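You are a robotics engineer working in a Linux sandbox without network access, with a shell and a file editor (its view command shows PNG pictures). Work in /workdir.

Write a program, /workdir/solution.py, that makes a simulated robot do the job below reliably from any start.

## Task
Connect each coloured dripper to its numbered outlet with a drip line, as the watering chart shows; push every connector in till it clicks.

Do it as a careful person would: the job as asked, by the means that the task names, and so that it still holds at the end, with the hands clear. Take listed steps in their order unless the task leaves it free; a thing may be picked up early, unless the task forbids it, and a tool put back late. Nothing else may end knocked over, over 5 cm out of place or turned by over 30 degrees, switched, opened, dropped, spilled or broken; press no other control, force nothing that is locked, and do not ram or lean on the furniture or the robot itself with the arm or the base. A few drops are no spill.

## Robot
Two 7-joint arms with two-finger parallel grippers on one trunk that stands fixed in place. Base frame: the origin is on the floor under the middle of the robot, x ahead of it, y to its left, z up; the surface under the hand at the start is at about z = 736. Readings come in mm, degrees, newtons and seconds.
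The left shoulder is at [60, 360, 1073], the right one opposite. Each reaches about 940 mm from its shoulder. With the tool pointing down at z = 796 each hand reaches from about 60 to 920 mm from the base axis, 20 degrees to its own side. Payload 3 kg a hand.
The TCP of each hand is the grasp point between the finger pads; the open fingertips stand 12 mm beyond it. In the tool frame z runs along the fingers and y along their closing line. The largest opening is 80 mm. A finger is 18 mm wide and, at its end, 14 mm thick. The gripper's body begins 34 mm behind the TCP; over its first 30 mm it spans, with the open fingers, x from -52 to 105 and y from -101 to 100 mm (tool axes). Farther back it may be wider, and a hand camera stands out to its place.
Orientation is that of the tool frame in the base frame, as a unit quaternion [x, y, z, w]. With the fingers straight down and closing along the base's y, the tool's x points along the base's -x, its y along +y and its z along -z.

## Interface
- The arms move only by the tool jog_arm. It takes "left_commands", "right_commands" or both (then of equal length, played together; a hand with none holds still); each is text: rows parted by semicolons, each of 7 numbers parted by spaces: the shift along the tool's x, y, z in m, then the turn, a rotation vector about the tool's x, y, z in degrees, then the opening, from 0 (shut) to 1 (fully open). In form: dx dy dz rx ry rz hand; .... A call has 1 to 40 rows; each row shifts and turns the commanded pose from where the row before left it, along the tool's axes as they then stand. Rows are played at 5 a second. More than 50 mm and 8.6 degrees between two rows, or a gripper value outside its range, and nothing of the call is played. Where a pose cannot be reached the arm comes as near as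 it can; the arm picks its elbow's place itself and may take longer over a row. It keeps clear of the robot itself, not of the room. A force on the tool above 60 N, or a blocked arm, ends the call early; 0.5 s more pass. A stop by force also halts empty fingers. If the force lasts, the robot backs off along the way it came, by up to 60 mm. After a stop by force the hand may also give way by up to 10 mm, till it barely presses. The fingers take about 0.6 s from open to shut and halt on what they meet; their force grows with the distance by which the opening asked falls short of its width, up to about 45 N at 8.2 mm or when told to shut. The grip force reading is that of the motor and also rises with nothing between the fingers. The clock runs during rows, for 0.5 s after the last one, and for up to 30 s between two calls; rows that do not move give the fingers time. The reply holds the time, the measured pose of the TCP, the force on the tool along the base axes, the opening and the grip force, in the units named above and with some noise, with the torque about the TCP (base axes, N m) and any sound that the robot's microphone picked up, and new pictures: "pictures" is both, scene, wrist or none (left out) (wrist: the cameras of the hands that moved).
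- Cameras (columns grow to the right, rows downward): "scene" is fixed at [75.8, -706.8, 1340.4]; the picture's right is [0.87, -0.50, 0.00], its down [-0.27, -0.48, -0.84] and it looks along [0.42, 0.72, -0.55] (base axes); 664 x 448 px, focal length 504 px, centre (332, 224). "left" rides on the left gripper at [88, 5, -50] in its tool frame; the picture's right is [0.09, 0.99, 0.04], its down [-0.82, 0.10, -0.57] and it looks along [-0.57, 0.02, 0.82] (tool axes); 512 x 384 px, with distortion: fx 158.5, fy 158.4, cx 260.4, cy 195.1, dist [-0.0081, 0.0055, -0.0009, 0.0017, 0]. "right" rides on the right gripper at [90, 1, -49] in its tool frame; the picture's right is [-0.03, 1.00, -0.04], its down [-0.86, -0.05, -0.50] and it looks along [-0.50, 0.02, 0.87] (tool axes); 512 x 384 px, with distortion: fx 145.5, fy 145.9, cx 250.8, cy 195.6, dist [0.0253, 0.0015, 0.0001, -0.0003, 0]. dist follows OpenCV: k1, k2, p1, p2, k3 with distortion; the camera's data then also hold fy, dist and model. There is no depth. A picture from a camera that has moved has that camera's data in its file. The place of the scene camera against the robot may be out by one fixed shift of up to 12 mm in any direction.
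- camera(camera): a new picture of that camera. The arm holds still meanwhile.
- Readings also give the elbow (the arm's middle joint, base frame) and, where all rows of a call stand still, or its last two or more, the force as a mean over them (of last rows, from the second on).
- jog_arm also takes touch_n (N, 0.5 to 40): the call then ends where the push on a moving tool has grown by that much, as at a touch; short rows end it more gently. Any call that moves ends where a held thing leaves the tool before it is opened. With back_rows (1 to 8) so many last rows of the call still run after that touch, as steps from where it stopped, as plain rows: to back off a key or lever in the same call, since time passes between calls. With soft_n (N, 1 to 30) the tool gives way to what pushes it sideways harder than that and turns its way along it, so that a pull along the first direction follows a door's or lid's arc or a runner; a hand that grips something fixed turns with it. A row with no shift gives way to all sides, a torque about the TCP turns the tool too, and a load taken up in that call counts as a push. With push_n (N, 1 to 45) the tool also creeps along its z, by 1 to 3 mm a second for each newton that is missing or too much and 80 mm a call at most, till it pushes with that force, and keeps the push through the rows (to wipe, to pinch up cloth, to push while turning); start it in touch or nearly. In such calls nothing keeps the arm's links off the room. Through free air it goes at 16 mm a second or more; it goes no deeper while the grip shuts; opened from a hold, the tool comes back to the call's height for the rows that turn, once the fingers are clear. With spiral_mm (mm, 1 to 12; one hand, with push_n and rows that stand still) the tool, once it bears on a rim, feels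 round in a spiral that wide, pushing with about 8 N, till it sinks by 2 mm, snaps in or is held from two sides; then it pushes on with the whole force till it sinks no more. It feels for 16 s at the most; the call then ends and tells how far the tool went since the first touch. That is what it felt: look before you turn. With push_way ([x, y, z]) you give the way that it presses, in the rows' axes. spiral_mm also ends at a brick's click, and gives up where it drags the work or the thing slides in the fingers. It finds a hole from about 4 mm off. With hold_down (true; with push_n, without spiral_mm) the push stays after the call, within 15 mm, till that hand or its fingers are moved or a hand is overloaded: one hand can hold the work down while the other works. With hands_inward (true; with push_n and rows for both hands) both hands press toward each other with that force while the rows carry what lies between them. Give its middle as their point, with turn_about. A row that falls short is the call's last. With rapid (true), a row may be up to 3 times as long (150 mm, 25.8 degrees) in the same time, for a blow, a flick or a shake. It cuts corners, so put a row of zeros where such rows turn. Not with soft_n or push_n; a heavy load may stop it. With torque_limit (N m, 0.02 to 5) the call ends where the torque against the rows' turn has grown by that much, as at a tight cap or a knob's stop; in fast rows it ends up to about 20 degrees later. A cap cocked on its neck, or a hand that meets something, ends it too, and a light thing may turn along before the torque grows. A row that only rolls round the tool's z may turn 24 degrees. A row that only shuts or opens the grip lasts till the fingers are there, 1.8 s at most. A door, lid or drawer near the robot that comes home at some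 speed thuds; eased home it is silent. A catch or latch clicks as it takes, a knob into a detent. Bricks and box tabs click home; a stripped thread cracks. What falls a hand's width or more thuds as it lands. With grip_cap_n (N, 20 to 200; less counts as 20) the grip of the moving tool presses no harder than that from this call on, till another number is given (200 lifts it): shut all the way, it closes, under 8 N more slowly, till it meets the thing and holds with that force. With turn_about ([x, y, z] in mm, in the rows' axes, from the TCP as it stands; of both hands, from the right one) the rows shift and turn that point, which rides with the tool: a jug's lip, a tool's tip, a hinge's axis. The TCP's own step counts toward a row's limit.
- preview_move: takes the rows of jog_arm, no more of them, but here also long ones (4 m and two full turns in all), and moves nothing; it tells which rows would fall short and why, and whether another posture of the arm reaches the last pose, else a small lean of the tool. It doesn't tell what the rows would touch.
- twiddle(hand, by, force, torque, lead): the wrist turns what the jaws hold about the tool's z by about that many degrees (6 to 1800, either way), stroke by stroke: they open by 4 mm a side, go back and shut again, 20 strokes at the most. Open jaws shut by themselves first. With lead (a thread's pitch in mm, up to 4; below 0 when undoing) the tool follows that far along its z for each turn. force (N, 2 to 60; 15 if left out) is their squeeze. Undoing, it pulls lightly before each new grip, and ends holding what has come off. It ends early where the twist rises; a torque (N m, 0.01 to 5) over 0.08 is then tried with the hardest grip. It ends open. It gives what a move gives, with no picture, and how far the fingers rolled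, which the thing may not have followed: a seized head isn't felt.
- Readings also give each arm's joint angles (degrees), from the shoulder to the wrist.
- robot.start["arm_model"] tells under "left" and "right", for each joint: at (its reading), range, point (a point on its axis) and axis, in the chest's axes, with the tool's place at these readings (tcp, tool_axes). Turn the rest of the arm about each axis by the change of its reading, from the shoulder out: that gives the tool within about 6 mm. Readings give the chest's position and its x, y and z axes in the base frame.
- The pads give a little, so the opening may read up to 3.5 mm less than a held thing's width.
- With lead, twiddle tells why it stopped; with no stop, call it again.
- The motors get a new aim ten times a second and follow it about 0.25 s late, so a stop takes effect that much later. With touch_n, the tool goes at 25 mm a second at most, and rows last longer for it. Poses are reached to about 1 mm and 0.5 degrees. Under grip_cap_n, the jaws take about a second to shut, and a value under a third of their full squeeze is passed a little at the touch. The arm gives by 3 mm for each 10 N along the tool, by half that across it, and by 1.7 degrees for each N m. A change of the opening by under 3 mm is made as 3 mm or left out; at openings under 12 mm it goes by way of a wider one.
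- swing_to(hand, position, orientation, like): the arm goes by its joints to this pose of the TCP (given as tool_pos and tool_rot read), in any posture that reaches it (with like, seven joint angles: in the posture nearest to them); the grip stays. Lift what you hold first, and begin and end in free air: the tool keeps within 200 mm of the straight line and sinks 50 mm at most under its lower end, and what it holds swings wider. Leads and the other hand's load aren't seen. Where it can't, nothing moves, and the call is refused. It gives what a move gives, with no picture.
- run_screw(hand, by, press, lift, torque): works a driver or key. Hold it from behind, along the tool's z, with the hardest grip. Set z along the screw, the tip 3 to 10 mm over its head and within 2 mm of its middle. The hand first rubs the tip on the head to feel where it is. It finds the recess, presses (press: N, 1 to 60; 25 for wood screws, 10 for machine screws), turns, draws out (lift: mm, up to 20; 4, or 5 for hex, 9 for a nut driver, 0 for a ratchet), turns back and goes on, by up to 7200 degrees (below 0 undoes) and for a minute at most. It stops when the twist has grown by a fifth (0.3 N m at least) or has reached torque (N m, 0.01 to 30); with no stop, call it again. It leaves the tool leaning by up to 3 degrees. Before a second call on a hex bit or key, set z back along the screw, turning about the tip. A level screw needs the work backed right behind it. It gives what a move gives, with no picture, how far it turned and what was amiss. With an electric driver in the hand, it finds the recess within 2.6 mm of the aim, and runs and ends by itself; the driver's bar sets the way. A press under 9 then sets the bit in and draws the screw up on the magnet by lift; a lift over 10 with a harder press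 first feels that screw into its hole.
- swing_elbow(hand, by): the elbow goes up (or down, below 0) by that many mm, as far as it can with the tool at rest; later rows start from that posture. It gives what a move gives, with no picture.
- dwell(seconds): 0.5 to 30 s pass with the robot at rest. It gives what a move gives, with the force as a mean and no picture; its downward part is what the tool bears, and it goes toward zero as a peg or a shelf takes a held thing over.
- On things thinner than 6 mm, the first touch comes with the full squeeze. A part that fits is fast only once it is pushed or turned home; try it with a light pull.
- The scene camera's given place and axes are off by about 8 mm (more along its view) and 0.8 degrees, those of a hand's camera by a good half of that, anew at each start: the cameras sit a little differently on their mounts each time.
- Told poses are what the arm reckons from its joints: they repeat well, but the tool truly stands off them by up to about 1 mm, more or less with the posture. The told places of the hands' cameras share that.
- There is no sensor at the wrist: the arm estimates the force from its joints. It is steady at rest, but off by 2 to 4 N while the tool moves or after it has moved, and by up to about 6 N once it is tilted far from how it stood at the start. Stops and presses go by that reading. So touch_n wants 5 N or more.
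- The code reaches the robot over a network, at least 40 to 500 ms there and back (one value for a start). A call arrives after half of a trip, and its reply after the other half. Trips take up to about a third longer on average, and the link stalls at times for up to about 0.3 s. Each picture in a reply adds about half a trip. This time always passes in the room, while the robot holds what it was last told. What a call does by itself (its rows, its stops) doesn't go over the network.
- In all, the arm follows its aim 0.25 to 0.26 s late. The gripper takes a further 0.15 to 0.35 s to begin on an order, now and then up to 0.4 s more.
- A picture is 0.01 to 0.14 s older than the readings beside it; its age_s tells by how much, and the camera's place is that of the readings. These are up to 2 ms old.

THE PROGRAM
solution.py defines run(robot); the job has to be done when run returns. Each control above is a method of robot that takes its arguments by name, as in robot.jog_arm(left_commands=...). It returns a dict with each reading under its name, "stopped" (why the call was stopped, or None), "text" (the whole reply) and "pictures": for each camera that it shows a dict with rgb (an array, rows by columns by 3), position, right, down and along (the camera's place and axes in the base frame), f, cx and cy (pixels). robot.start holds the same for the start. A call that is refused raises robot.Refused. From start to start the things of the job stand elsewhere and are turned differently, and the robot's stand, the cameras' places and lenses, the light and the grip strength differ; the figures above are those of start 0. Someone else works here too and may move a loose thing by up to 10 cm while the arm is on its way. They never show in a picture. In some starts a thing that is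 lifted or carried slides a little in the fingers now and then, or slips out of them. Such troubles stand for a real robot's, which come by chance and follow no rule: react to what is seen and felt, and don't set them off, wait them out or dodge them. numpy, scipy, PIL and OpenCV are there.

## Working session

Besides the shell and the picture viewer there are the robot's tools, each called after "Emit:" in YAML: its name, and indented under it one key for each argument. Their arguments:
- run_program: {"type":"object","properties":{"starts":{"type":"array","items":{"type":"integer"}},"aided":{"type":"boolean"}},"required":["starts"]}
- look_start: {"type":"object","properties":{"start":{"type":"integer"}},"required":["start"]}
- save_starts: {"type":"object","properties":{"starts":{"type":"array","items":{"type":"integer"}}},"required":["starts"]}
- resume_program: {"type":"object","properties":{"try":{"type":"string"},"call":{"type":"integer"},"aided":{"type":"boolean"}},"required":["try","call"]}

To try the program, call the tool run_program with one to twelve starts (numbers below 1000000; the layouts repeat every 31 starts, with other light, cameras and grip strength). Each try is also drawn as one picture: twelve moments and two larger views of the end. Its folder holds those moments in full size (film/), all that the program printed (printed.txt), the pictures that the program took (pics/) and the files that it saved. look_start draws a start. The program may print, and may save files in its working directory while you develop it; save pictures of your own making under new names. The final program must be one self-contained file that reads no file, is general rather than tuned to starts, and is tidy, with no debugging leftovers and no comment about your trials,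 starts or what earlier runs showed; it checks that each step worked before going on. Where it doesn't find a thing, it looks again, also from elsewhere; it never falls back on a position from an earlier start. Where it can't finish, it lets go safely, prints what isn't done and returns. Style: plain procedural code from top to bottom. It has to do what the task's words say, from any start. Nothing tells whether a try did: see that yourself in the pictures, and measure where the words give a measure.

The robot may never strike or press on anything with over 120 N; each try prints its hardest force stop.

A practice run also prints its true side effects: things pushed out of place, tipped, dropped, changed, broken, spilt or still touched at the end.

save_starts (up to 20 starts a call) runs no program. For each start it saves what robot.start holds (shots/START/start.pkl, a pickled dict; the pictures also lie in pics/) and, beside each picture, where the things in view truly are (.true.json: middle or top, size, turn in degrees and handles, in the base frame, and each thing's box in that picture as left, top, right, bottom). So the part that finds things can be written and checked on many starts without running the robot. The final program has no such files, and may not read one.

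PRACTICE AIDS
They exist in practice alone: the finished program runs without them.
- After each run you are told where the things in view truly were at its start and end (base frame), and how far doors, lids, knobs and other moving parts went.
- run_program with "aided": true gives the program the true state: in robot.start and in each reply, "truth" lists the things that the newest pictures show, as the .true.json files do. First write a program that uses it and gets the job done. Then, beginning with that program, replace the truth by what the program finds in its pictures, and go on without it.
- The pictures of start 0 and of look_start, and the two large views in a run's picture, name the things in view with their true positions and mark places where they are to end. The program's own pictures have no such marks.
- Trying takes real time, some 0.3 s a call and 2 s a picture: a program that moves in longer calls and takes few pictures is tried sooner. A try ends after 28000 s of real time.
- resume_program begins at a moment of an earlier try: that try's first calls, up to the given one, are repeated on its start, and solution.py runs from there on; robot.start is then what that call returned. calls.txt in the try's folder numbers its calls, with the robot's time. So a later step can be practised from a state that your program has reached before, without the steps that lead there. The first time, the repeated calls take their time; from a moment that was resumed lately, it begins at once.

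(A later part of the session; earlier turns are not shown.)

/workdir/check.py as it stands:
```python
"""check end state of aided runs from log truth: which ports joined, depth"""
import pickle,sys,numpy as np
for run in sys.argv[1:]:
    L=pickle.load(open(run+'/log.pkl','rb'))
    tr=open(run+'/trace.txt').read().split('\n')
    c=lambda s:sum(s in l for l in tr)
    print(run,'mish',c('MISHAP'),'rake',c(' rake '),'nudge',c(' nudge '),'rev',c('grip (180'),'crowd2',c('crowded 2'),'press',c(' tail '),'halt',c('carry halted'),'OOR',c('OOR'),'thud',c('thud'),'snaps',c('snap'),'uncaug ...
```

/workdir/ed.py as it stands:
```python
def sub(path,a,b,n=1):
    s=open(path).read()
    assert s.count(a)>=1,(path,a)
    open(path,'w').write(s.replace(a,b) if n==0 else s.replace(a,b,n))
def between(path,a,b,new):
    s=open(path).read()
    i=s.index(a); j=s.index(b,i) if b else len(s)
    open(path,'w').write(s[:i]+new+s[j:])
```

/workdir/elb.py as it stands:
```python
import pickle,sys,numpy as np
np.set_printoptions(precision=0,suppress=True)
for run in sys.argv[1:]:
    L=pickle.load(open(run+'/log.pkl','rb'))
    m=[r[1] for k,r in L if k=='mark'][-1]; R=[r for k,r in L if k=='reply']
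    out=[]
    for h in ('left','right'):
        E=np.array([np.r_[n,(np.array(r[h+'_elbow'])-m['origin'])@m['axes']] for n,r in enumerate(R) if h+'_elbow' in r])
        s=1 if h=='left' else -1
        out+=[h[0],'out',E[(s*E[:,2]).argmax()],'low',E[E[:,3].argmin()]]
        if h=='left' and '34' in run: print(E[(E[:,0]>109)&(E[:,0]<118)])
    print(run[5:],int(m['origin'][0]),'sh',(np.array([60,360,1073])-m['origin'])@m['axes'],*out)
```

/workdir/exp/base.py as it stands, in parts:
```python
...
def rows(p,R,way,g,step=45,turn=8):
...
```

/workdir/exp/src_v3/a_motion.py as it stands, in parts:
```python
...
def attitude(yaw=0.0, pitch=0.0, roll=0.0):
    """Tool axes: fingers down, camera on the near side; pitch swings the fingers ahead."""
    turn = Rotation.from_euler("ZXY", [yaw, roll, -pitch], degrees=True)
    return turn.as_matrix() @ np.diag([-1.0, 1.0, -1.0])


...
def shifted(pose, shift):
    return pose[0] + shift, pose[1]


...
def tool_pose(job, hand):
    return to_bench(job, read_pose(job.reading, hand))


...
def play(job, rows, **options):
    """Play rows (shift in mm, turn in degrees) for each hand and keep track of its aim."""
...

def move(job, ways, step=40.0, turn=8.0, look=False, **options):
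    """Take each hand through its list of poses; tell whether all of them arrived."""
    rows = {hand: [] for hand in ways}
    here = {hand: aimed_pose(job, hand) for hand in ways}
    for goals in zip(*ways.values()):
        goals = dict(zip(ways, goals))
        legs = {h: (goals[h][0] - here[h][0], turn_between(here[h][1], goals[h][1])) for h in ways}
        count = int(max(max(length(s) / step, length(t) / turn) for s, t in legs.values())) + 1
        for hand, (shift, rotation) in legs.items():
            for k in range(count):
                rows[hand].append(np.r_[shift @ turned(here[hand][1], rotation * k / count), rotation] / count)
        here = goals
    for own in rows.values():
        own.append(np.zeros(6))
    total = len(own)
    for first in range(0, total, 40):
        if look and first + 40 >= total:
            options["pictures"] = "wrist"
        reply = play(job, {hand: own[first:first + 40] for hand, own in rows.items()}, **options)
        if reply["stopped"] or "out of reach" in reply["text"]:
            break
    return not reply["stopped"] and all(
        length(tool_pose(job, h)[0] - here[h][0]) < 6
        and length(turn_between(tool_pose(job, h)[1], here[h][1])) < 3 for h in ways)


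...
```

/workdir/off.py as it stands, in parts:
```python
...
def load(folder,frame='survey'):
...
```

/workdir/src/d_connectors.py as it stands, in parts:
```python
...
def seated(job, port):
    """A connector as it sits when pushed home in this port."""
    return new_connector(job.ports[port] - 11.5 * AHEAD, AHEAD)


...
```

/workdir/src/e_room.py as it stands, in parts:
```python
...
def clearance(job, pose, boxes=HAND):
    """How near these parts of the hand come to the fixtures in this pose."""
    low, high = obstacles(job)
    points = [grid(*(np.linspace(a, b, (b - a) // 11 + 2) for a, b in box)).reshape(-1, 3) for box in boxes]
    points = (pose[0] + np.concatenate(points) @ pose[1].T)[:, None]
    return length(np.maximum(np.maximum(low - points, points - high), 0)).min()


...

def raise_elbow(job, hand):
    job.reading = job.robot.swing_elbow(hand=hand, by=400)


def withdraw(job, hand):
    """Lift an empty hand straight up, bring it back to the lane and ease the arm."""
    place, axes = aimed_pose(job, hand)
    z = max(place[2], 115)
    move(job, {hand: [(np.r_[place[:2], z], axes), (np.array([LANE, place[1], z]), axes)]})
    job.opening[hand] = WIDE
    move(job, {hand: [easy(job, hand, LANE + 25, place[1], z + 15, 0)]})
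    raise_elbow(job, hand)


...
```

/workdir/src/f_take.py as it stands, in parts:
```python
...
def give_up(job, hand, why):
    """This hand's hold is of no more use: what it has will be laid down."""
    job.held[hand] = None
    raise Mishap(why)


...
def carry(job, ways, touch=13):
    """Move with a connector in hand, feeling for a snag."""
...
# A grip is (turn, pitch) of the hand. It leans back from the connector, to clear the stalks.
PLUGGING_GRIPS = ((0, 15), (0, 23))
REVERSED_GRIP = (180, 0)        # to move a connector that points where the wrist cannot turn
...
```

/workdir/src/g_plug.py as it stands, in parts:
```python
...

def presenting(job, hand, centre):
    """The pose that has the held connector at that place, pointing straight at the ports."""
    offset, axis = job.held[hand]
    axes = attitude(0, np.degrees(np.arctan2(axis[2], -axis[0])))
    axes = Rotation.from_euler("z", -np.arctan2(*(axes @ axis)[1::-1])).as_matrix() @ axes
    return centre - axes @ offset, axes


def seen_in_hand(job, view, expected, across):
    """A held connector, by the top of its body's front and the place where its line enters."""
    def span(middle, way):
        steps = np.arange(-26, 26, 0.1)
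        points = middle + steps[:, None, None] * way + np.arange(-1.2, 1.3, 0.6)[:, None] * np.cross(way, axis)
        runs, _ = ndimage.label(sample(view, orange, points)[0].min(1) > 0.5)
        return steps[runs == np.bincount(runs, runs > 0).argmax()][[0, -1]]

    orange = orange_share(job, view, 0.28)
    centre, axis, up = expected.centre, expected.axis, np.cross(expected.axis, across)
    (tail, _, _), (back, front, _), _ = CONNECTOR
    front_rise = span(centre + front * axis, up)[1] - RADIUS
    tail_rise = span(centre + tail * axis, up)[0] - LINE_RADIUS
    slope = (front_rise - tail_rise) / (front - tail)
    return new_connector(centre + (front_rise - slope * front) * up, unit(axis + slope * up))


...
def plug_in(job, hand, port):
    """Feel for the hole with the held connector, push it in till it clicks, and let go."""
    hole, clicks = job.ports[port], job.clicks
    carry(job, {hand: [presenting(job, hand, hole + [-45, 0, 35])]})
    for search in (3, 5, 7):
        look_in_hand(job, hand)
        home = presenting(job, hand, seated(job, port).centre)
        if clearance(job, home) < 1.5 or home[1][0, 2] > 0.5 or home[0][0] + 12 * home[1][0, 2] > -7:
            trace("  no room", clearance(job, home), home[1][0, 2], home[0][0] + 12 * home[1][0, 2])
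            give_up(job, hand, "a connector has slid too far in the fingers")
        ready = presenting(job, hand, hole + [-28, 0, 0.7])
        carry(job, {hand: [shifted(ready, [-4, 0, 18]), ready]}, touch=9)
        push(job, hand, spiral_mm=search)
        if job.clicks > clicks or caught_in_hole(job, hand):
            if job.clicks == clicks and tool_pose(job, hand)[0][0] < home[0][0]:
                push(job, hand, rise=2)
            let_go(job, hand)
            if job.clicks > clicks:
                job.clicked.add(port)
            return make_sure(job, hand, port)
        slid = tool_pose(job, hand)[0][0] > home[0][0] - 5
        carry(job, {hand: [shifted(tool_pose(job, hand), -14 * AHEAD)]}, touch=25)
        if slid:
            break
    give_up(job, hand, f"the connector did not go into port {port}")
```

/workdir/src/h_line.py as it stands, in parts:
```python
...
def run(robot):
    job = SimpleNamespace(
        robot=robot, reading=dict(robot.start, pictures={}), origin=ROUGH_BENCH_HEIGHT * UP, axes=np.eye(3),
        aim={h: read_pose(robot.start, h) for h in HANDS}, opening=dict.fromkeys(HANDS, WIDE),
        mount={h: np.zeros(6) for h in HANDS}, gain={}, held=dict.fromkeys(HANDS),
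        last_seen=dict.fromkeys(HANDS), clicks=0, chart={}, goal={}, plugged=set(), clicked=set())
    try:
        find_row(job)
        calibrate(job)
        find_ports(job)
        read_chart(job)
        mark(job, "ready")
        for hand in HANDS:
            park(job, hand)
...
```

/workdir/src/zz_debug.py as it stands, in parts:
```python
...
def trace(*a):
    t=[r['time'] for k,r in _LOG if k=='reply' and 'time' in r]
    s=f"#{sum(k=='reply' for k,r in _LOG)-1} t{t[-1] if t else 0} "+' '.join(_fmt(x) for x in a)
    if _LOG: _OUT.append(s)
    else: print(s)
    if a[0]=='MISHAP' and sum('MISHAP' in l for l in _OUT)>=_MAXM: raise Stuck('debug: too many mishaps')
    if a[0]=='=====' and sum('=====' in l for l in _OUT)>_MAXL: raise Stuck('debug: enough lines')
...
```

Emit:
run_program:
  starts: [34]
  aided: true

```text
start 34: the program ran to its end; ended at 261 s after 140 calls; force stops 0; side effects: none; picture: runs/020_start34/film.png
truly, at the start (base frame, mm): drip line middle [259.0, 57.0, 741.0]; line connector middle [297.0, 309.0, 746.0], turned -37.0 degrees; line connector middle [283.0, -209.0, 746.0], turned -177.0 degrees; drip line middle [370.0, -65.0, 741.0]; line connector middle [288.0, 172.0, 746.0], turned 38.0 degrees; line connector middle [331.0, -322.0, 746.0], turned 166.0 degrees; drip line middle [451.0, 186.0, 742.0]; line connector middle [393.0, 439.0, 746.0], turned -132.0 degrees; line connector middle [484.0, -80.0, 746.0], turned -5.0 degrees; drip line middle [439.0, -26.0, 742.0]; line connector middle [446.0, 244.0, 747.0], turned -160.0 degrees; line connector middle [436.0, -297.0, 746.0], turned -1.0 degrees; drip line middle [422.0, 72.0, 741.0]; line connector middle [427.0, 342.0,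 747.0], turned -70.0 degrees; line connector middle [423.0, -199.0, 746.0], turned 178.0 degrees; potted aster middle [600.0, 145.0, 835.0], turned -47.0 degrees
truly, at the end (base frame, mm): drip line middle [259.0, 57.0, 741.0]; line connector middle [297.0, 309.0, 746.0], turned -37.0 degrees; line connector middle [283.0, -209.0, 746.0], turned -177.0 degrees; drip line middle [370.0, -65.0, 741.0]; line connector middle [288.0, 172.0, 746.0], turned 38.0 degrees; line connector middle [331.0, -322.0, 746.0], turned 166.0 degrees; drip line middle [451.0, 186.0, 742.0]; line connector middle [393.0, 439.0, 746.0], turned -132.0 degrees; line connector middle [484.0, -80.0, 746.0], turned -5.0 degrees; drip line middle [439.0, -26.0, 742.0]; line connector middle [446.0, 244.0, 747.0], turned -160.0 degrees; line connector middle [436.0, -297.0, 746.0], turned -1.0 degrees; drip line middle [422.0, 72.0, 741.0]; line connector middle [427.0, 342.0, 747.0], turned -70.0 degrees; line connector middle [423.0, -199.0, 746.0], turned 178.0 degrees; potted aster middle [594.0, 254.0, 826.0], turned -155.0 degrees
```

```bash
cd /workdir && grep -v unwound runs/020_start34/trace.txt | cut -c1-170; python3 - <<'E'
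import pickle
L=pickle.load(open('runs/019_start34/log.pkl','rb')); R=[r for k,r in L if k=='reply']
print([l for l in R[349]['text'].split('\n') if 'stopped' in l]); print(R[0]['arm_model']['left']['range'])
E
```

```text
#10 t18.5 VAR 385 plain (396 425 441 458 458 439) [ -13.   22.    1.  142. -107.   -2.   97.]
#22 t41.4 VAR 385 raise (396 426 u426 439 458 458 447) [ -17.   22.    5.  142. -108.   -1.   96.]
#34 t65.2 VAR 385 r+ (396 410 440 457 477 477 461) [ -24.   22.   12.  143. -105.    1.   92.]
#46 t88.9 VAR 385 r- (396 381 348 329 316 316 338) [ 20.  22.  -6. 141. 112.  -2. -96.]
#58 t112.0 VAR 385 r+small (396 420 439 451 471 471 462) [ -25.   22.   13.  144. -104.    2.   92.]
#69 t133.3 VAR 385 ahead (376 424 438 453 453 444) [ -16.   22.    4.  142. -110.   -2.   99.]
#80 t153.6 VAR 285 plain (375 379 376 393 393 395) [ -1.  21.   4. 143. -94.   3.  98.]
#92 t174.2 VAR 285 raise (375 381 u381 378 391 391 393) [ -0.  21.   3. 143. -94.   2.  98.]
#104 t195.5 VAR 285 r+ (374 379 396 397 399 399 396) [ -2.  21.   5. 143. -94.   3.  98.]
#116 t217.0 VAR 285 r- (375 363 306 283 267 267 308) [ 23.  26.   5. 134. 120. -11. -94.]
#118 t219.9    .. (_run unwind) (left hand OOR: row 2 (row 2: joint 5, 6 at its end (1 is at the shoulder); short by 21.0 mm and 1.0 )
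#128 t240.2 VAR 285 r+small (375 387 393 394 402 402 399) [ -3.  21.   6. 143. -94.   3.  97.]
#139 t259.3 VAR 285 ahead (352 371 368 390 390 391) [  1.  21.   2. 143. -93.   2.  97.]
#140 t261.2 real 152.84 cpu 0.48 pics 3
['stopped in row 14 (left hand): the force on the tool passed its limit at 62 N (the readings are from after the stop); the commanded pose is now the measured one']
[[-164.0, 164.0], [-99.0, 99.0], [-164.0, 164.0], [6.0, 174.0], [-164.0, 164.0], [-33.0, 179.0], [-209.0, 119.0]]
```

```bash
cd /workdir && python3 - <<'E'
from ed import *
p='src/a_motion.py'
sub(p,"def move(job, ways,",'''def raise_elbow(job, hand):
    job.reading = job.robot.swing_elbow(hand=hand, by=400)


def beyond_row(job, place):
    """How far a place lies beyond the row's left end, where a wall closes off the bench."""
    return place[1] - job.row_end["left"]


def move(job, ways,''')
between(p,"    total = len(own)\n","        if reply[\"stopped\"] or \"out of reach\" in reply[\"text\"]:\n            break",'''    near_wall = "left" in ways and job.ports and any(
        beyond_row(job, place) > -150 for place, _ in (tool_pose(job, "left"), *ways["left"]))
    total, batch = len(own), 3 if near_wall and step >= 10 else 40
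    for first in range(0, total, batch):
        if near_wall and beyond_row(job, (job.reading["left_elbow"] - job.origin) @ job.axes) > 55:
            raise_elbow(job, "left")
        if look and first + batch >= total:
            options["pictures"] = "wrist"
        reply = play(job, {hand: own[first:first + batch] for hand, own in rows.items()}, **options)
''')
sub(p,'''tell whether all of them arrived."""''','''tell whether all of them arrived.

    Near the wall the left arm goes in short stages, and its elbow is brought in between them.
    """''')
between('src/e_room.py',"def raise_elbow","def withdraw","")
sub('src/h_line.py',"clicks=0, chart={},","clicks=0, ports={}, chart={},")
sub('src/f_take.py',"PLUGGING_GRIPS = ((0, 15), (0, 23))","PLUGGING_GRIPS = ((0, 19), (0, 24))")
p='src/g_plug.py'
between(p,"def presenting","def seen_in_hand",'''def presenting(job, hand, centre, tilt=0.0):
    """The pose that has the held connector at that place, pointing at the ports."""
    offset, axis = job.held[hand]
    axes = attitude(0, np.degrees(np.arctan2(axis[2], -axis[0])) + tilt)
    return centre - axes @ offset, axes


def plugging_tilt(job, hand, port):
    """The least tilt of the held connector with which the hand has room to push it home."""
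    for tilt in (0, 2, 4, -3):
        place, axes = presenting(job, hand, seated(job, port).centre, tilt)
        if clearance(job, (place, axes)) > 1.5 and axes[0, 2] < 0.5 and place[0] + 12 * axes[0, 2] < -7:
            return tilt
    trace("  no room", clearance(job, (place, axes)), axes[0, 2], place[0] + 12 * axes[0, 2])
    return give_up(job, hand, "a connector has slid too far in the fingers")


''')
between(p,"        home = presenting(job, hand, seated(job, port).centre)","        carry(job, {hand: [shifted(ready",'''        tilt = plugging_tilt(job, hand, port)
        home = presenting(job, hand, seated(job, port).centre, tilt)
        ready = presenting(job, hand, hole + [-28, 0, 0.7 - 0.4 * tilt], tilt)
        trace("  tilt", tilt, np.degrees(np.arcsin(home[1][0, 2])))
''')
E
./build.sh; ./tt.sh runs/019_start53 150 | grep -B3 "MISHAP"
```

```text
#400 t1131.1 survey right ([-194 -361 8 -89 90] [-141 -269 8 -88 91])
#400 t1131.1 ranked ((-500 (0 15) False -360))
#403 t1138.2 .. (take grasp) (right hand OOR: row 11 (row 11: joint 1, 3, 4, 7 at its end (1 is at the shoulder); short by 3.0 mm )
#403 t1138.2 MISHAP white a connector is out of reach
```

Emit:
run_program:
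  starts: [65,32,37,38,40,41]
  aided: true

```text
start 65: the program ran to its end; ended at 1761 s after 756 calls; force stops 0; side effects: none; picture: runs/021_start65/film.png
truly, at the start (base frame, mm): drip line middle [262.0, 59.0, 741.0]; line connector middle [281.0, 323.0, 746.0], turned -18.0 degrees; line connector middle [282.0, -209.0, 746.0], turned -176.0 degrees; drip line middle [370.0, -65.0, 741.0]; line connector middle [287.0, 173.0, 746.0], turned 39.0 degrees; line connector middle [330.0, -321.0, 746.0], turned 164.0 degrees; drip line middle [450.0, 183.0, 742.0]; line connector middle [393.0, 436.0, 746.0], turned -132.0 degrees; line connector middle [482.0, -83.0, 746.0], turned -4.0 degrees; drip line middle [439.0, -26.0, 742.0]; line connector middle [446.0, 244.0, 747.0], turned -122.0 degrees; line connector middle [435.0, -297.0, 746.0], turned 2.0 degrees; drip line middle [423.0, 71.0, 741.0]; line connector middle [428.0, 342.0, 747.0], turned -95.0 degrees; line connector middle [423.0, -199.0, 746.0], turned 169.0 degrees; potted aster middle [622.0, -208.0, 840.0], turned -131.0 degrees
truly, at the end (base frame, mm): drip line middle [383.0, 167.0, 754.0]; line connector middle [489.0, 352.0, 778.0], turned -88.0 degrees; line connector middle [497.0, 7.0, 778.0], turned -94.0 degrees; drip line middle [377.0, 83.0, 754.0]; line connector middle [492.0, 252.0, 778.0], turned -88.0 degrees; line connector middle [499.0, -73.0, 778.0], turned -92.0 degrees; drip line middle [370.0, 16.0, 753.0]; line connector middle [494.0, 152.0, 778.0], turned 90.0 degrees; line connector middle [500.0, -113.0, 778.0], turned 92.0 degrees; drip line middle [376.0, -183.0, 755.0]; line connector middle [505.0, -318.0,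 778.0], turned 88.0 degrees; line connector middle [498.0, -33.0, 778.0], turned -87.0 degrees; drip line middle [372.0, -94.0, 755.0]; line connector middle [503.0, -218.0, 778.0], turned -86.0 degrees; line connector middle [496.0, 47.0, 778.0], turned -92.0 degrees; potted aster middle [600.0, 363.0, 825.0], turned -64.0 degrees
All five drippers are connected.

start 32: the program ran to its end; ended at 1797 s after 736 calls; force stops 0; side effects: none; picture: runs/021_start32/film.png
truly, at the start (base frame, mm): drip line middle [351.0, 83.0, 734.0]; line connector middle [344.0, 354.0, 740.0], turned 2.0 degrees; line connector middle [352.0, -187.0, 740.0], turned -180.0 degrees; drip line middle [412.0, -127.0, 736.0]; line connector middle [400.0, 139.0, 740.0], turned 15.0 degrees; line connector middle [393.0, -396.0, 740.0], turned 170.0 degrees; drip line middle [412.0, 103.0, 734.0]; line connector middle [436.0, 365.0, 740.0], turned -23.0 degrees; line connector middle [426.0, -166.0, 740.0], turned -173.0 degrees; drip line middle [476.0, -26.0, 734.0]; line connector middle [480.0, 235.0, 740.0], turned 18.0 degrees; line connector middle [454.0, -290.0, 740.0], turned -172.0 degrees; drip line middle [518.0, 51.0, 734.0]; line connector middle [523.0, 320.0, 740.0], turned 4.0 degrees; line connector middle [526.0, -216.0, 740.0], turned -164.0 degrees; potted aster middle [675.0, 170.0, 829.0], turned -76.0 degrees
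truly, at the end (base frame, mm): drip line middle [448.0, 179.0, 747.0]; line connector middle [550.0, 369.0, 771.0], turned -85.0 degrees; line connector middle [568.0, 25.0, 771.0], turned -92.0 degrees; drip line middle [439.0, 28.0, 748.0]; line connector middle [561.0, 170.0, 772.0], turned -85.0 degrees; line connector middle [574.0, -95.0, 772.0], turned -91.0 degrees; drip line middle [453.0, -168.0, 750.0]; line connector middle [584.0, -300.0, 772.0], turned 105.0 degrees; line connector middle [570.0, -15.0, 772.0], turned 97.0 degrees; drip line middle [446.0, 94.0, 748.0]; line connector middle [555.0, 269.0, 771.0], turned -85.0 degrees; line connector middle [572.0, -55.0, 772.0], turned -91.0 degrees; drip line middle [445.0, -78.0, 748.0]; line connector middle [579.0, -200.0, 772.0], turned 91.0 degrees; line connector middle [565.0, 65.0, 771.0], turned -101.0 degrees; potted aster middle [661.0, 384.0, 819.0], turned -95.0 degrees
yellow: a hand could not bring its connector where it should go
yellow: there is no room for the fingers
All five drippers are connected.

start 37: the program ran to its end; ended at 1455 s after 578 calls; force stops 0; side effects: none; picture: runs/021_start37/film.png
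truly, at the start (base frame, mm): drip line middle [382.0, 36.0, 736.0]; line connector middle [419.0, 291.0, 741.0], turned -24.0 degrees; line connector middle [426.0, -228.0, 741.0], turned -169.0 degrees; drip line middle [440.0, -115.0, 736.0]; line connector middle [430.0, 156.0, 741.0], turned 2.0 degrees; line connector middle [446.0, -385.0, 741.0], turned -179.0 degrees; drip line middle [463.0, 46.0, 736.0]; line connector middle [440.0, 316.0, 741.0], turned 5.0 degrees; line connector middle [480.0, -224.0, 741.0], turned -176.0 degrees; drip line middle [571.0, -121.0, 736.0]; line connector middle [548.0, 147.0, 742.0], turned -176.0 degrees; line connector middle [639.0, -379.0, 741.0], turned 24.0 degrees; drip line middle [558.0, 117.0, 737.0]; line connector middle [573.0, 387.0, 741.0], turned -9.0 degrees; line connector middle [534.0, -151.0, 741.0], turned 170.0 degrees; potted aster middle [691.0, 284.0, 821.0], turned -96.0 degrees
truly, at the end (base frame, mm): drip line middle [471.0, 28.0, 749.0]; line connector middle [589.0, 177.0, 773.0], turned -86.0 degrees; line connector middle [607.0, -87.0, 773.0], turned -91.0 degrees; drip line middle [475.0, 99.0, 750.0]; line connector middle [582.0, 277.0, 773.0], turned -86.0 degrees; line connector middle [604.0, -47.0, 773.0], turned -87.0 degrees; drip line middle [474.0, 191.0, 747.0]; line connector middle [575.0, 377.0, 773.0], turned -85.0 degrees; line connector middle [599.0, 33.0, 773.0], turned -89.0 degrees; drip line middle [486.0, -161.0, 751.0]; line connector middle [621.0, -291.0, 773.0], turned 94.0 degrees; line connector middle [601.0, -7.0, 773.0], turned 94.0 degrees; drip line middle [477.0, -74.0, 750.0]; line connector middle [614.0, -192.0, 773.0], turned -87.0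 degrees; line connector middle [595.0, 73.0, 773.0], turned -88.0 degrees; potted aster middle [697.0, 388.0, 820.0], turned -106.0 degrees
All five drippers are connected.

start 38: the program ran to its end; ended at 1445 s after 659 calls; force stops 0; side effects: none; picture: runs/021_start38/film.png
truly, at the start (base frame, mm): drip line middle [326.0, 190.0, 733.0]; line connector middle [380.0, 432.0, 739.0], turned -40.0 degrees; line connector middle [411.0, -54.0, 739.0], turned -150.0 degrees; drip line middle [476.0, -63.0, 734.0]; line connector middle [402.0, 197.0, 739.0], turned 16.0 degrees; line connector middle [546.0, -325.0, 739.0], turned -165.0 degrees; drip line middle [469.0, 247.0, 734.0]; line connector middle [465.0, 516.0, 739.0], turned -172.0 degrees; line connector middle [498.0, -21.0, 739.0], turned 11.0 degrees; drip line middle [543.0, 14.0, 736.0]; line connector middle [431.0, 251.0, 740.0], turned 12.0 degrees; line connector middle [555.0, -235.0, 739.0], turned 161.0 degrees; drip line middle [531.0, 123.0, 734.0]; line connector middle [484.0, 388.0, 739.0], turned 18.0 degrees; line connector middle [543.0, -145.0, 739.0], turned 166.0 degrees; potted aster middle [718.0, -223.0, 819.0], turned -34.0 degrees
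truly, at the end (base frame, mm): drip line middle [455.0, 255.0, 747.0]; line connector middle [581.0, 100.0, 771.0], turned -87.0 degrees; drip line middle [453.0, 96.0, 748.0]; line connector middle [569.0, 245.0, 771.0], turned -84.0 degrees; line connector middle [592.0, -20.0, 771.0], turned 100.0 degrees; drip line middle [457.0, 170.0, 748.0]; line connector middle [560.0, 344.0, 771.0], turned -83.0 degrees; line connector middle [588.0, 20.0, 771.0], turned 98.0 degrees; drip line middle [472.0, -96.0, 750.0]; line connector middle [609.0, -224.0, 771.0], turned 95.0 degrees; line connector middle [584.0, 60.0, 771.0], turned 96.0 degrees; drip line middle [462.0, -9.0, 748.0]; line connector middle [601.0, -124.0, 771.0], turned 94.0 degrees; line connector middle [577.0, 140.0, 771.0], turned 133.0 degrees; potted aster middle [659.0, 466.0, 818.0], turned -149.0 degrees; baby pumpkin middle [534.0, -677.0, 749.0], turned -85.0 degrees
All five drippers are connected.

start 40: the program ran to its end; ended at 1222 s after 542 calls; force stops 0; side effects: none; picture: runs/021_start40/film.png
truly, at the start (base frame, mm): drip line middle [506.0, 154.0, 737.0]; line connector middle [569.0, 395.0, 742.0], turned -50.0 degrees; line connector middle [568.0, -101.0, 742.0], turned -134.0 degrees; drip line middle [512.0, -28.0, 736.0]; line connector middle [546.0, 222.0, 742.0], turned 21.0 degrees; line connector middle [471.0, -280.0, 742.0], turned -163.0 degrees; drip line middle [613.0, 48.0, 736.0]; line connector middle [634.0, 308.0, 742.0], turned -22.0 degrees; line connector middle [533.0, -188.0, 742.0], turned 136.0 degrees; drip line middle [674.0, -74.0, 736.0]; line connector middle [736.0, 187.0, 742.0], turned -23.0 degrees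; line connector middle [628.0, -339.0, 742.0], turned 167.0 degrees; drip line middle [686.0, 79.0, 738.0]; line connector middle [700.0, 349.0, 742.0], turned -9.0 degrees; line connector middle [638.0, -178.0, 742.0], turned 148.0 degrees; potted aster middle [765.0, -254.0, 836.0], turned -90.0 degrees
truly, at the end (base frame, mm): drip line middle [617.0, 160.0, 749.0]; line connector middle [759.0, 323.0, 773.0], turned -98.0 degrees; line connector middle [701.0, -17.0, 773.0], turned -106.0 degrees; drip line middle [597.0, 80.0, 750.0]; line connector middle [742.0, 224.0, 773.0], turned -98.0 degrees; line connector middle [687.0, -96.0, 774.0], turned 180.0 degrees; drip line middle [575.0, 11.0, 750.0]; line connector middle [725.0, 126.0, 773.0], turned -99.0 degrees; line connector middle [681.0, -135.0, 774.0], turned -101.0 degrees; drip line middle [566.0, -131.0, 753.0]; line connector middle [662.0, -239.0, 773.0], turned -47.0 degrees; line connector middle [707.0, 23.0, 773.0], turned -102.0 degrees; drip line middle [546.0, -180.0, 751.0]; line connector middle [646.0, -337.0, 774.0], turned -113.0 degrees; line connector middle [694.0, -56.0, 774.0], turned -102.0 degrees; potted aster middle [863.0, 308.0, 821.0], turned -103.0 degrees
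All five drippers are connected.

start 41: the program ran to its end; ended at 1512 s after 573 calls; force stops 1, the hardest at 60 N; side effects: none; picture: runs/021_start41/film.png
truly, at the start (base frame, mm): drip line middle [346.0, 196.0, 752.0]; line connector middle [285.0, 458.0, 757.0], turned 17.0 degrees; line connector middle [416.0, -63.0, 757.0], turned -153.0 degrees; drip line middle [421.0, 101.0, 752.0]; line connector middle [372.0, 367.0, 757.0], turned 6.0 degrees; line connector middle [469.0, -165.0, 757.0], turned -170.0 degrees; drip line middle [435.0, 279.0, 753.0]; line connector middle [503.0, 531.0, 758.0], turned -5.0 degrees; line connector middle [472.0, 30.0, 758.0], turned -118.0 degrees; drip line middle [565.0, 131.0, 752.0]; line connector middle [534.0, 396.0, 757.0], turned 7.0 degrees; line connector middle [543.0, -120.0, 758.0], turned 168.0 degrees; drip line middle [528.0, 242.0, 752.0]; line connector middle [526.0, 512.0, 757.0], turned 175.0 degrees; line connector middle [540.0, -29.0, 757.0], turned 3.0 degrees; potted aster middle [641.0, 408.0, 837.0], turned -134.0 degrees
truly, at the end (base frame, mm): drip line middle [451.0, 202.0, 766.0]; line connector middle [540.0, 392.0, 789.0], turned -81.0 degrees; line connector middle [589.0, 71.0, 789.0], turned -84.0 degrees; drip line middle [481.0, -51.0, 767.0]; line connector middle [626.0, -171.0, 790.0], turned 98.0 degrees; line connector middle [583.0, 110.0, 790.0], turned -164.0 degrees; drip line middle [439.0, 308.0, 764.0]; line connector middle [525.0, 491.0, 789.0], turned -79.0 degrees; line connector middle [577.0, 150.0, 789.0], turned -84.0 degrees; drip line middle [465.0, 50.0, 769.0]; line connector middle [611.0, -73.0, 789.0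], turned -80.0 degrees; line connector middle [571.0, 190.0, 789.0], turned -83.0 degrees; drip line middle [452.0, 127.0, 766.0]; line connector middle [555.0, 293.0, 789.0], turned -81.0 degrees; line connector middle [595.0, 31.0, 790.0], turned -83.0 degrees; potted aster middle [640.0, 522.0, 837.0], turned -80.0 degrees
All five drippers are connected.
```

```bash
cd /workdir && ls && ls runs | tail -20 && python3 check.py runs/021* ; python3 elb.py runs/021*; grep -l leant runs/021*/*.txt; wc -l src/*.py
```

```text
build.sh
c0r.npy
calls.py
check.py
ed.py
elb.py
exp
frames.pkl
inh.py
inh2.py
inh3.py
inhand.pkl
kin.py
mont.py
off.py
pics
pushstat.py
runs
shots
showlog.py
solution.py
src
start0
t1.py
t2.py
t3.py
t4.py
t5.py
t6.py
t7.py
t8.py
t9.py
tr.py
tt.sh
v
vis.py
016_start47
017_start19
017_start44
018_start39
018_start43
018_start56
018_start91
019_start33
019_start34
019_start35
019_start42
019_start52
019_start53
020_start34
021_start32
021_start37
021_start38
021_start40
021_start41
021_start65
runs/021_start32 mish 2 rake 2 nudge 1 rev 2 crowd2 1 press 0 halt 3 OOR 6 thud 0 snaps 10 uncaught 1  t1796.4 real 2988.44 cpu 57.27 pics 187
runs/021_start37 mish 0 rake 3 nudge 0 rev 0 crowd2 1 press 5 halt 0 OOR 0 thud 0 snaps 10 uncaught 0  t1454.5 real 2261.79 cpu 39.92 pics 163
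runs/021_start38 mish 0 rake 3 nudge 0 rev 3 crowd2 1 press 0 halt 0 OOR 0 thud 0 snaps 10 uncaught 0  t1444.7 real 2473.28 cpu 50.70 pics 187
runs/021_start40 mish 0 rake 3 nudge 0 rev 1 crowd2 3 press 0 halt 0 OOR 0 thud 0 snaps 10 uncaught 0  t1222.4 real 2097.16 cpu 39.22 pics 172
runs/021_start41 mish 0 rake 3 nudge 0 rev 1 crowd2 4 press 0 halt 0 OOR 0 thud 0 snaps 10 uncaught 0  t1511.9 real 2358.70 cpu 55.15 pics 178
runs/021_start65 mish 0 rake 5 nudge 0 rev 3 crowd2 3 press 1 halt 0 OOR 5 thud 0 snaps 10 uncaught 0  t1761.3 real 2996.67 cpu 49.88 pics 210
021_start32 581 sh [-501.  401.  341.] l out [ 278. -528.  529.  640.] low [ 364. -565.  113.  482.] r out [ 596. -688. -506.  562.] low [ 407. -252. -414.  465.]
021_start37 613 sh [-528.  402.  339.] l out [ 144. -469.  409.  660.] low [ 280. -507.   81.  393.] r out [ 385. -738. -453.  587.] low [ 401. -310. -207.  495.]
021_start38 595 sh [-509.  343.  341.] l out [ 281. -553.  481.  634.] low [  78. -559.   66.  507.] r out [ 299. -520. -582.  590.] low [ 292. -257. -425.  422.]
021_start40 705 sh [-706.  305.  339.] l out [   9. -471.  358.  559.] low [ 290. -579.   22.  443.] r out [ 362. -699. -586.  586.] low [ 377. -326. -240.  449.]
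021_start41 593 sh [-491.  325.  323.] l out [ 152. -485.  401.  641.] low [ 326. -508.   19.  437.] r out [ 485. -713. -497.  608.] low [ 432. -332. -239.  441.]
021_start65 509 sh [-440.  403.  334.] l out [ 526. -506.  569.  607.] low [  13. -502.  128.  501.] r out [ 210. -481. -549.  562.] low [ 711. -329.  -58.  487.]
  154 src/a_motion.py
  181 src/b_camera.py
  206 src/c_station.py
  225 src/d_connectors.py
  157 src/e_room.py
  339 src/f_take.py
  146 src/g_plug.py
  204 src/h_line.py
   21 src/z_collect.py
   46 src/zz_debug.py
 1679 total
```

```bash
cd /workdir && cat src/a_motion.py src/b_camera.py
```

```text
"""Connect each coloured dripper to its outlet on the watering chart with a drip line.

Places are in mm in the bench frame: the origin lies on the bench top under the middle
outlet, x points into the ports, y runs along their row to the left, and z is up.
A pose is a pair (place, 3 x 3 matrix of the tool's axes).
"""
import itertools
from types import SimpleNamespace

import cv2
import numpy as np
from scipy import ndimage
from scipy.optimize import least_squares
from scipy.spatial.transform import Rotation

HANDS = ("left", "right")
SIDE = {"left": 1, "right": -1}
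OTHER = {"left": "right", "right": "left"}
UP = np.array([0.0, 0.0, 1.0])
AHEAD = np.array([1.0, 0.0, 0.0])
WIDE = 80.0                     # largest opening of the fingers
ROUGH_BENCH_HEIGHT = 740.0      # only a first guess: the cameras measure it
HUES = {"red": 0, "yellow": 51, "green": 135, "blue": 222}
COLOURS = (*HUES, "white")


class Stuck(Exception):
    """The job cannot go on."""


class Mishap(Exception):
    """A step did not work and has to be tried afresh."""


# ---------------------------------------------------------------- moving the hands

def unit(vector):
    return vector / np.linalg.norm(vector, axis=-1, keepdims=True)


def length(vector):
    return np.linalg.norm(vector, axis=-1)


def attitude(yaw=0.0, pitch=0.0, roll=0.0):
    """Tool axes: fingers down, camera on the near side; pitch swings the fingers ahead."""
    turn = Rotation.from_euler("ZXY", [yaw, roll, -pitch], degrees=True)
    return turn.as_matrix() @ np.diag([-1.0, 1.0, -1.0])


def at(x, y, z, yaw=0.0, pitch=0.0, roll=0.0):
    return np.array([x, y, z], float), attitude(yaw, pitch, roll)


def shifted(pose, shift):
    return pose[0] + shift, pose[1]


def read_pose(reading, hand):
    """Measured pose of a tool in the base frame."""
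    return (np.array(reading[hand + "_tool_pos"], float),
            Rotation.from_quat(reading[hand + "_tool_rot"]).as_matrix())


def to_bench(job, pose):
    return (pose[0] - job.origin) @ job.axes, job.axes.T @ pose[1]


def tool_pose(job, hand):
    return to_bench(job, read_pose(job.reading, hand))


def aimed_pose(job, hand):
    return to_bench(job, job.aim[hand])


def force(job, hand):
    return np.array(job.reading[hand + "_wrist_force"], float) @ job.axes


def turn_between(axes, other):
    return np.degrees(Rotation.from_matrix(axes.T @ other).as_rotvec())


def turned(axes, turn):
    return axes @ Rotation.from_rotvec(np.radians(turn)).as_matrix()


def play(job, rows, **options):
    """Play rows (shift in mm, turn in degrees) for each hand and keep track of its aim."""
    commands = {}
    for hand, own in rows.items():
        numbers = [[*(row[:3] / 1000), *row[3:], job.opening[hand] / WIDE] for row in own]
        commands[hand + "_commands"] = "; ".join(" ".join(f"{v:.6f}" for v in n) for n in numbers)
    reply = job.reading = job.robot.jog_arm(**commands, **options)
    job.clicks += "snap" in str(reply.get("heard"))
    cut_short = reply["stopped"] or "out of reach" in reply["text"] or "push_n" in options
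    for hand in rows:
        place, axes = job.aim[hand]
        for row in rows[hand]:
            place = place + axes @ row[:3]
            axes = turned(axes, row[3:])
        measured, trust = read_pose(reply, hand), 1.0 if cut_short else 0.5
        job.aim[hand] = (place + trust * (measured[0] - place), turned(axes, trust * turn_between(axes, measured[1])))
    return reply


def raise_elbow(job, hand):
    job.reading = job.robot.swing_elbow(hand=hand, by=400)


def beyond_row(job, place):
    """How far a place lies beyond the row's left end, where a wall closes off the bench."""
    return place[1] - job.row_end["left"]


def move(job, ways, step=40.0, turn=8.0, look=False, **options):
    """Take each hand through its list of poses; tell whether all of them arrived.

    Near the wall the left arm goes in short stages, and its elbow is brought in between them.
    """
    rows = {hand: [] for hand in ways}
    here = {hand: aimed_pose(job, hand) for hand in ways}
    for goals in zip(*ways.values()):
        goals = dict(zip(ways, goals))
        legs = {h: (goals[h][0] - here[h][0], turn_between(here[h][1], goals[h][1])) for h in ways}
        count = int(max(max(length(s) / step, length(t) / turn) for s, t in legs.values())) + 1
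        for hand, (shift, rotation) in legs.items():
            for k in range(count):
                rows[hand].append(np.r_[shift @ turned(here[hand][1], rotation * k / count), rotation] / count)
        here = goals
    for own in rows.values():
        own.append(np.zeros(6))
    near_wall = "left" in ways and job.ports and any(
        beyond_row(job, place) > -150 for place, _ in (tool_pose(job, "left"), *ways["left"]))
    total, batch = len(own), 3 if near_wall and step >= 10 else 40
    for first in range(0, total, batch):
        if near_wall and beyond_row(job, (job.reading["left_elbow"] - job.origin) @ job.axes) > 55:
            raise_elbow(job, "left")
        if look and first + batch >= total:
            options["pictures"] = "wrist"
        reply = play(job, {hand: own[first:first + batch] for hand, own in rows.items()}, **options)
        if reply["stopped"] or "out of reach" in reply["text"]:
            break
    return not reply["stopped"] and all(
        length(tool_pose(job, h)[0] - here[h][0]) < 6
        and length(turn_between(tool_pose(job, h)[1], here[h][1])) < 3 for h in ways)


def set_fingers(job, hand, opening, **options):
    job.opening[hand] = opening
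    play(job, {hand: [np.zeros(6)] * 2}, **options)


# ---------------------------------------------------------------- the hands' cameras

def new_view(job, hand, picture):
    """Wrap a picture with its lens data and its corrected place in the bench frame."""
    lens = np.array([[picture["f"], 0, picture["cx"]],
                     [0, picture.get("fy", picture["f"]), picture["cy"]], [0, 0, 1]], float)
    told = (np.array(picture["position"], float),
            np.stack([picture["right"], picture["down"], picture["along"]], 1))
    view = SimpleNamespace(hand=hand, rgb=np.asarray(picture["rgb"], np.float32) / 255, lens=lens,
                           dist=np.array(picture.get("dist", np.zeros(5)), float), told=told,
                           tool=read_pose(job.reading, hand), opening=job.reading[hand + "_opening"])
    height, width = view.rgb.shape[:2]
    corners = sight_lines(view, list(itertools.product((0, width), (0, height))))
    view.field = min(length(corners[:, :2]).max() ** 2, 6)
    place_view(job, view)
    view.clear = clear_of_fingers(job, view)
    return view


def place_view(job, view):
    mount = job.mount[view.hand]
    eye, axes = to_bench(job, view.told)
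    view.eye = eye + axes @ mount[:3]
    view.axes = turned(axes, mount[3:])


def snap(job, hand):
    """The view of a hand's camera now, from the last reply if that brought one."""
    picture = (job.reading.get("pictures") or {}).pop(hand, None)
    return new_view(job, hand, picture or job.robot.camera(camera=hand)["pictures"][hand])


def look_from(job, poses):
    move(job, {hand: [pose] for hand, pose in poses.items()}, look=True)
    return [snap(job, hand) for hand in poses]


def project(view, points):
    """Pixels of these points; those outside the lens's field land far off the picture."""
    local = (np.asarray(points, float) - view.eye) @ view.axes
    depth = np.maximum(local[..., 2], 1.0)
    x, y = local[..., 0] / depth, local[..., 1] / depth
    k1, k2, p1, p2, k3 = view.dist
    r2 = x * x + y * y
    bulge = 1 + r2 * (k1 + r2 * (k2 + r2 * k3))
    u = np.where(r2 < view.field, x * bulge + 2 * p1 * x * y + p2 * (r2 + 2 * x * x), np.clip(2 * x, -9, 9))
    v = np.where(r2 < view.field, y * bulge + 2 * p2 * x * y + p1 * (r2 + 2 * y * y), np.clip(2 * y, -9, 9))
    return np.stack([view.lens[0, 0] * u + view.lens[0, 2], view.lens[1, 1] * v + view.lens[1, 2]], -1)


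def sight_lines(view, pixels):
    """Directions of these pixels in the camera's own axes."""
    flat = cv2.undistortPointsIter(np.asarray(pixels, float).reshape(-1, 1, 2), view.lens, view.dist,
                                   None, None, (cv2.TERM_CRITERIA_COUNT, 30, 0))[:, 0]
    return np.c_[flat, np.ones(len(flat))]


def meeting_point(eyes, rays):
    """The point nearest to all these rays, and its largest distance from one of them."""
    across = np.eye(3) - unit(rays)[:, :, None] * unit(rays)[:, None, :]
    point = np.linalg.lstsq(across.sum(0), np.einsum("nij,nj->i", across, eyes), rcond=None)[0]
    return point, length(np.einsum("nij,nj->ni", across, point - eyes)).max()


def at_height(view, lines, height):
    """Where sight lines meet the level plane of that height."""
    rays = lines @ view.axes.T
    return view.eye + rays * ((height - view.eye[2]) / np.minimum(rays[:, 2], -1e-3))[:, None]


def sample(view, image, points):
    """The image's values at a grid of points, and which of them are in plain sight."""
    pixels = project(view, points).astype(np.float32)
    return (cv2.remap(image, pixels, None, cv2.INTER_LINEAR),
            cv2.remap(view.clear, pixels, None, cv2.INTER_NEAREST) > 0)


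def grid(xs, ys, zs):
    """Points of a plane: one of the three is a number, the others are ranges."""
    return np.squeeze(np.stack(np.meshgrid(xs, ys, zs, indexing="ij"), -1)).astype(float)


def blur(image, sigma):
    return cv2.GaussianBlur(image, (0, 0), sigma)


def clear_of_fingers(job, view):
    """Mask of the pixels that the camera's own hand does not cover."""
    place, axes = to_bench(job, view.tool)
    half = view.opening / 2
    boxes = [((-14, 14), (side * (half - 7), side * (half + 19)), (-14, 17)) for side in (1, -1)]
    boxes += [((-15, 15), (side * (half - 5), side * (half + 31)), (-34, -12)) for side in (1, -1)]
    boxes.append(((-20, 22), (-101, 101), (-50, -30)))
    mask = np.zeros(view.rgb.shape[:2], np.uint8)
    mask[3:-3, 3:-3] = 1
    for box in boxes:
        corners = project(view, place + np.array(list(itertools.product(*box))) @ axes.T)
        cv2.fillConvexPoly(mask, cv2.convexHull(corners.astype(np.int32)), 0)
    return mask


def balance_white(job, views, bench_points):
    """Take each camera's colour cast from the grey bench top."""
    for hand in HANDS:
        seen = [sample(v, v.rgb, bench_points) for v in views if v.hand == hand]
        grey = np.median(np.concatenate([colours[ok] for colours, ok in seen]), 0)
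        job.gain[hand] = grey.mean() / grey


def hsv_of(job, view):
    return cv2.cvtColor(blur(view.rgb, 0.6) * job.gain[view.hand], cv2.COLOR_RGB2HSV)


def hue_gap(hue, other):
    return np.abs((hue - other + 180) % 360 - 180)


def colour_blobs(job, view):
    """Patches in the drippers' colours, as (name, middle pixel, number of pixels)."""
    hsv = hsv_of(job, view)
    blobs = []
    for name, hue in HUES.items():
        spread = 13 if name in ("red", "yellow") else 28
        mask = (hue_gap(hsv[..., 0], hue) < spread) & (hsv[..., 2] > 0.12)
        mask &= hsv[..., 1] > (0.53 if name == "red" else 0.45)
        count, _, stats, middles = cv2.connectedComponentsWithStats(mask.astype(np.uint8))
        blobs += [(name, middles[k], stats[k, 4]) for k in range(1, count) if stats[k, 4] > 12]
    return blobs


def match_grain(views, points, search):
    """Pair up patches of the bench's grain between views, as (view, view, lines, lines)."""
    half, reach = 20, 20 + search
    flats = []
    for view in views:
        grey, ok = sample(view, np.log(view.rgb.mean(2) + 0.02), points)
        grain = np.clip(blur(grey, 1.5) - blur(grey, 7), -0.04, 0.04)
        flats.append((view, grain, cv2.erode(ok.astype(np.uint8), np.ones((2 * half + 9,) * 2))))
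    spots = list(itertools.product(*(range(reach, n - reach, 28) for n in points.shape[:2])))
    matches = []
    for (one, grain, ok), (two, grain_two, ok_two) in itertools.combinations(flats, 2):
        pairs = []
        for r, c in spots:
            if not (ok[r, c] and ok_two[r, c]):
                continue
            score = cv2.matchTemplate(grain_two[r - reach:r + reach + 1, c - reach:c + reach + 1],
                                      grain[r - half:r + half + 1, c - half:c + half + 1],
                                      cv2.TM_CCOEFF_NORMED)
            i, j = np.unravel_index(score.argmax(), score.shape)
            if score[i, j] > 0.6 and 0 < min(i, j) and max(i, j) < 2 * search:
                fine = [(s[0] - s[2]) / (2 * (s[0] + s[2] - 2 * s[1]) - 1e-9)
                        for s in (score[i - 1:i + 2, j], score[i, j - 1:j + 2])]
                pairs.append((points[r, c], points[r, c] + [i + fine[0] - search, j + fine[1] - search, 0]))
        if pairs:
            first, second = zip(*pairs)
            matches.append((one, two, sight_lines(one, project(one, first)),
                            sight_lines(two, project(two, second))))
    return matches


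def fit_mount(job, hand, views, middle):
    """Correct a camera's place on its hand so that its views agree; give the bench's height."""
    def mismatch(values):
        job.mount[hand] = values[:6]
        for view in views:
            place_view(job, view)
        gaps = [at_height(one, a, values[6]) - at_height(two, b, values[6]) for one, two, a, b in matches]
        return np.concatenate(gaps)[:, :2].ravel()

    values = np.zeros(7)
    for search in (28, 8, 3):
        points = grid(np.arange(-250 - search, -5 + search), middle + np.arange(-300, 300), values[6])
        matches = match_grain(views, points, search)
        if not matches:
            return None
        values = least_squares(mismatch, values, loss="cauchy", f_scale=search / 8).x
        gaps = np.abs(mismatch(values))
    trace("mount", hand, values, len(gaps), np.median(gaps))
    return values[6] if len(gaps) > 300 and np.median(gaps) < 0.7 else None
```

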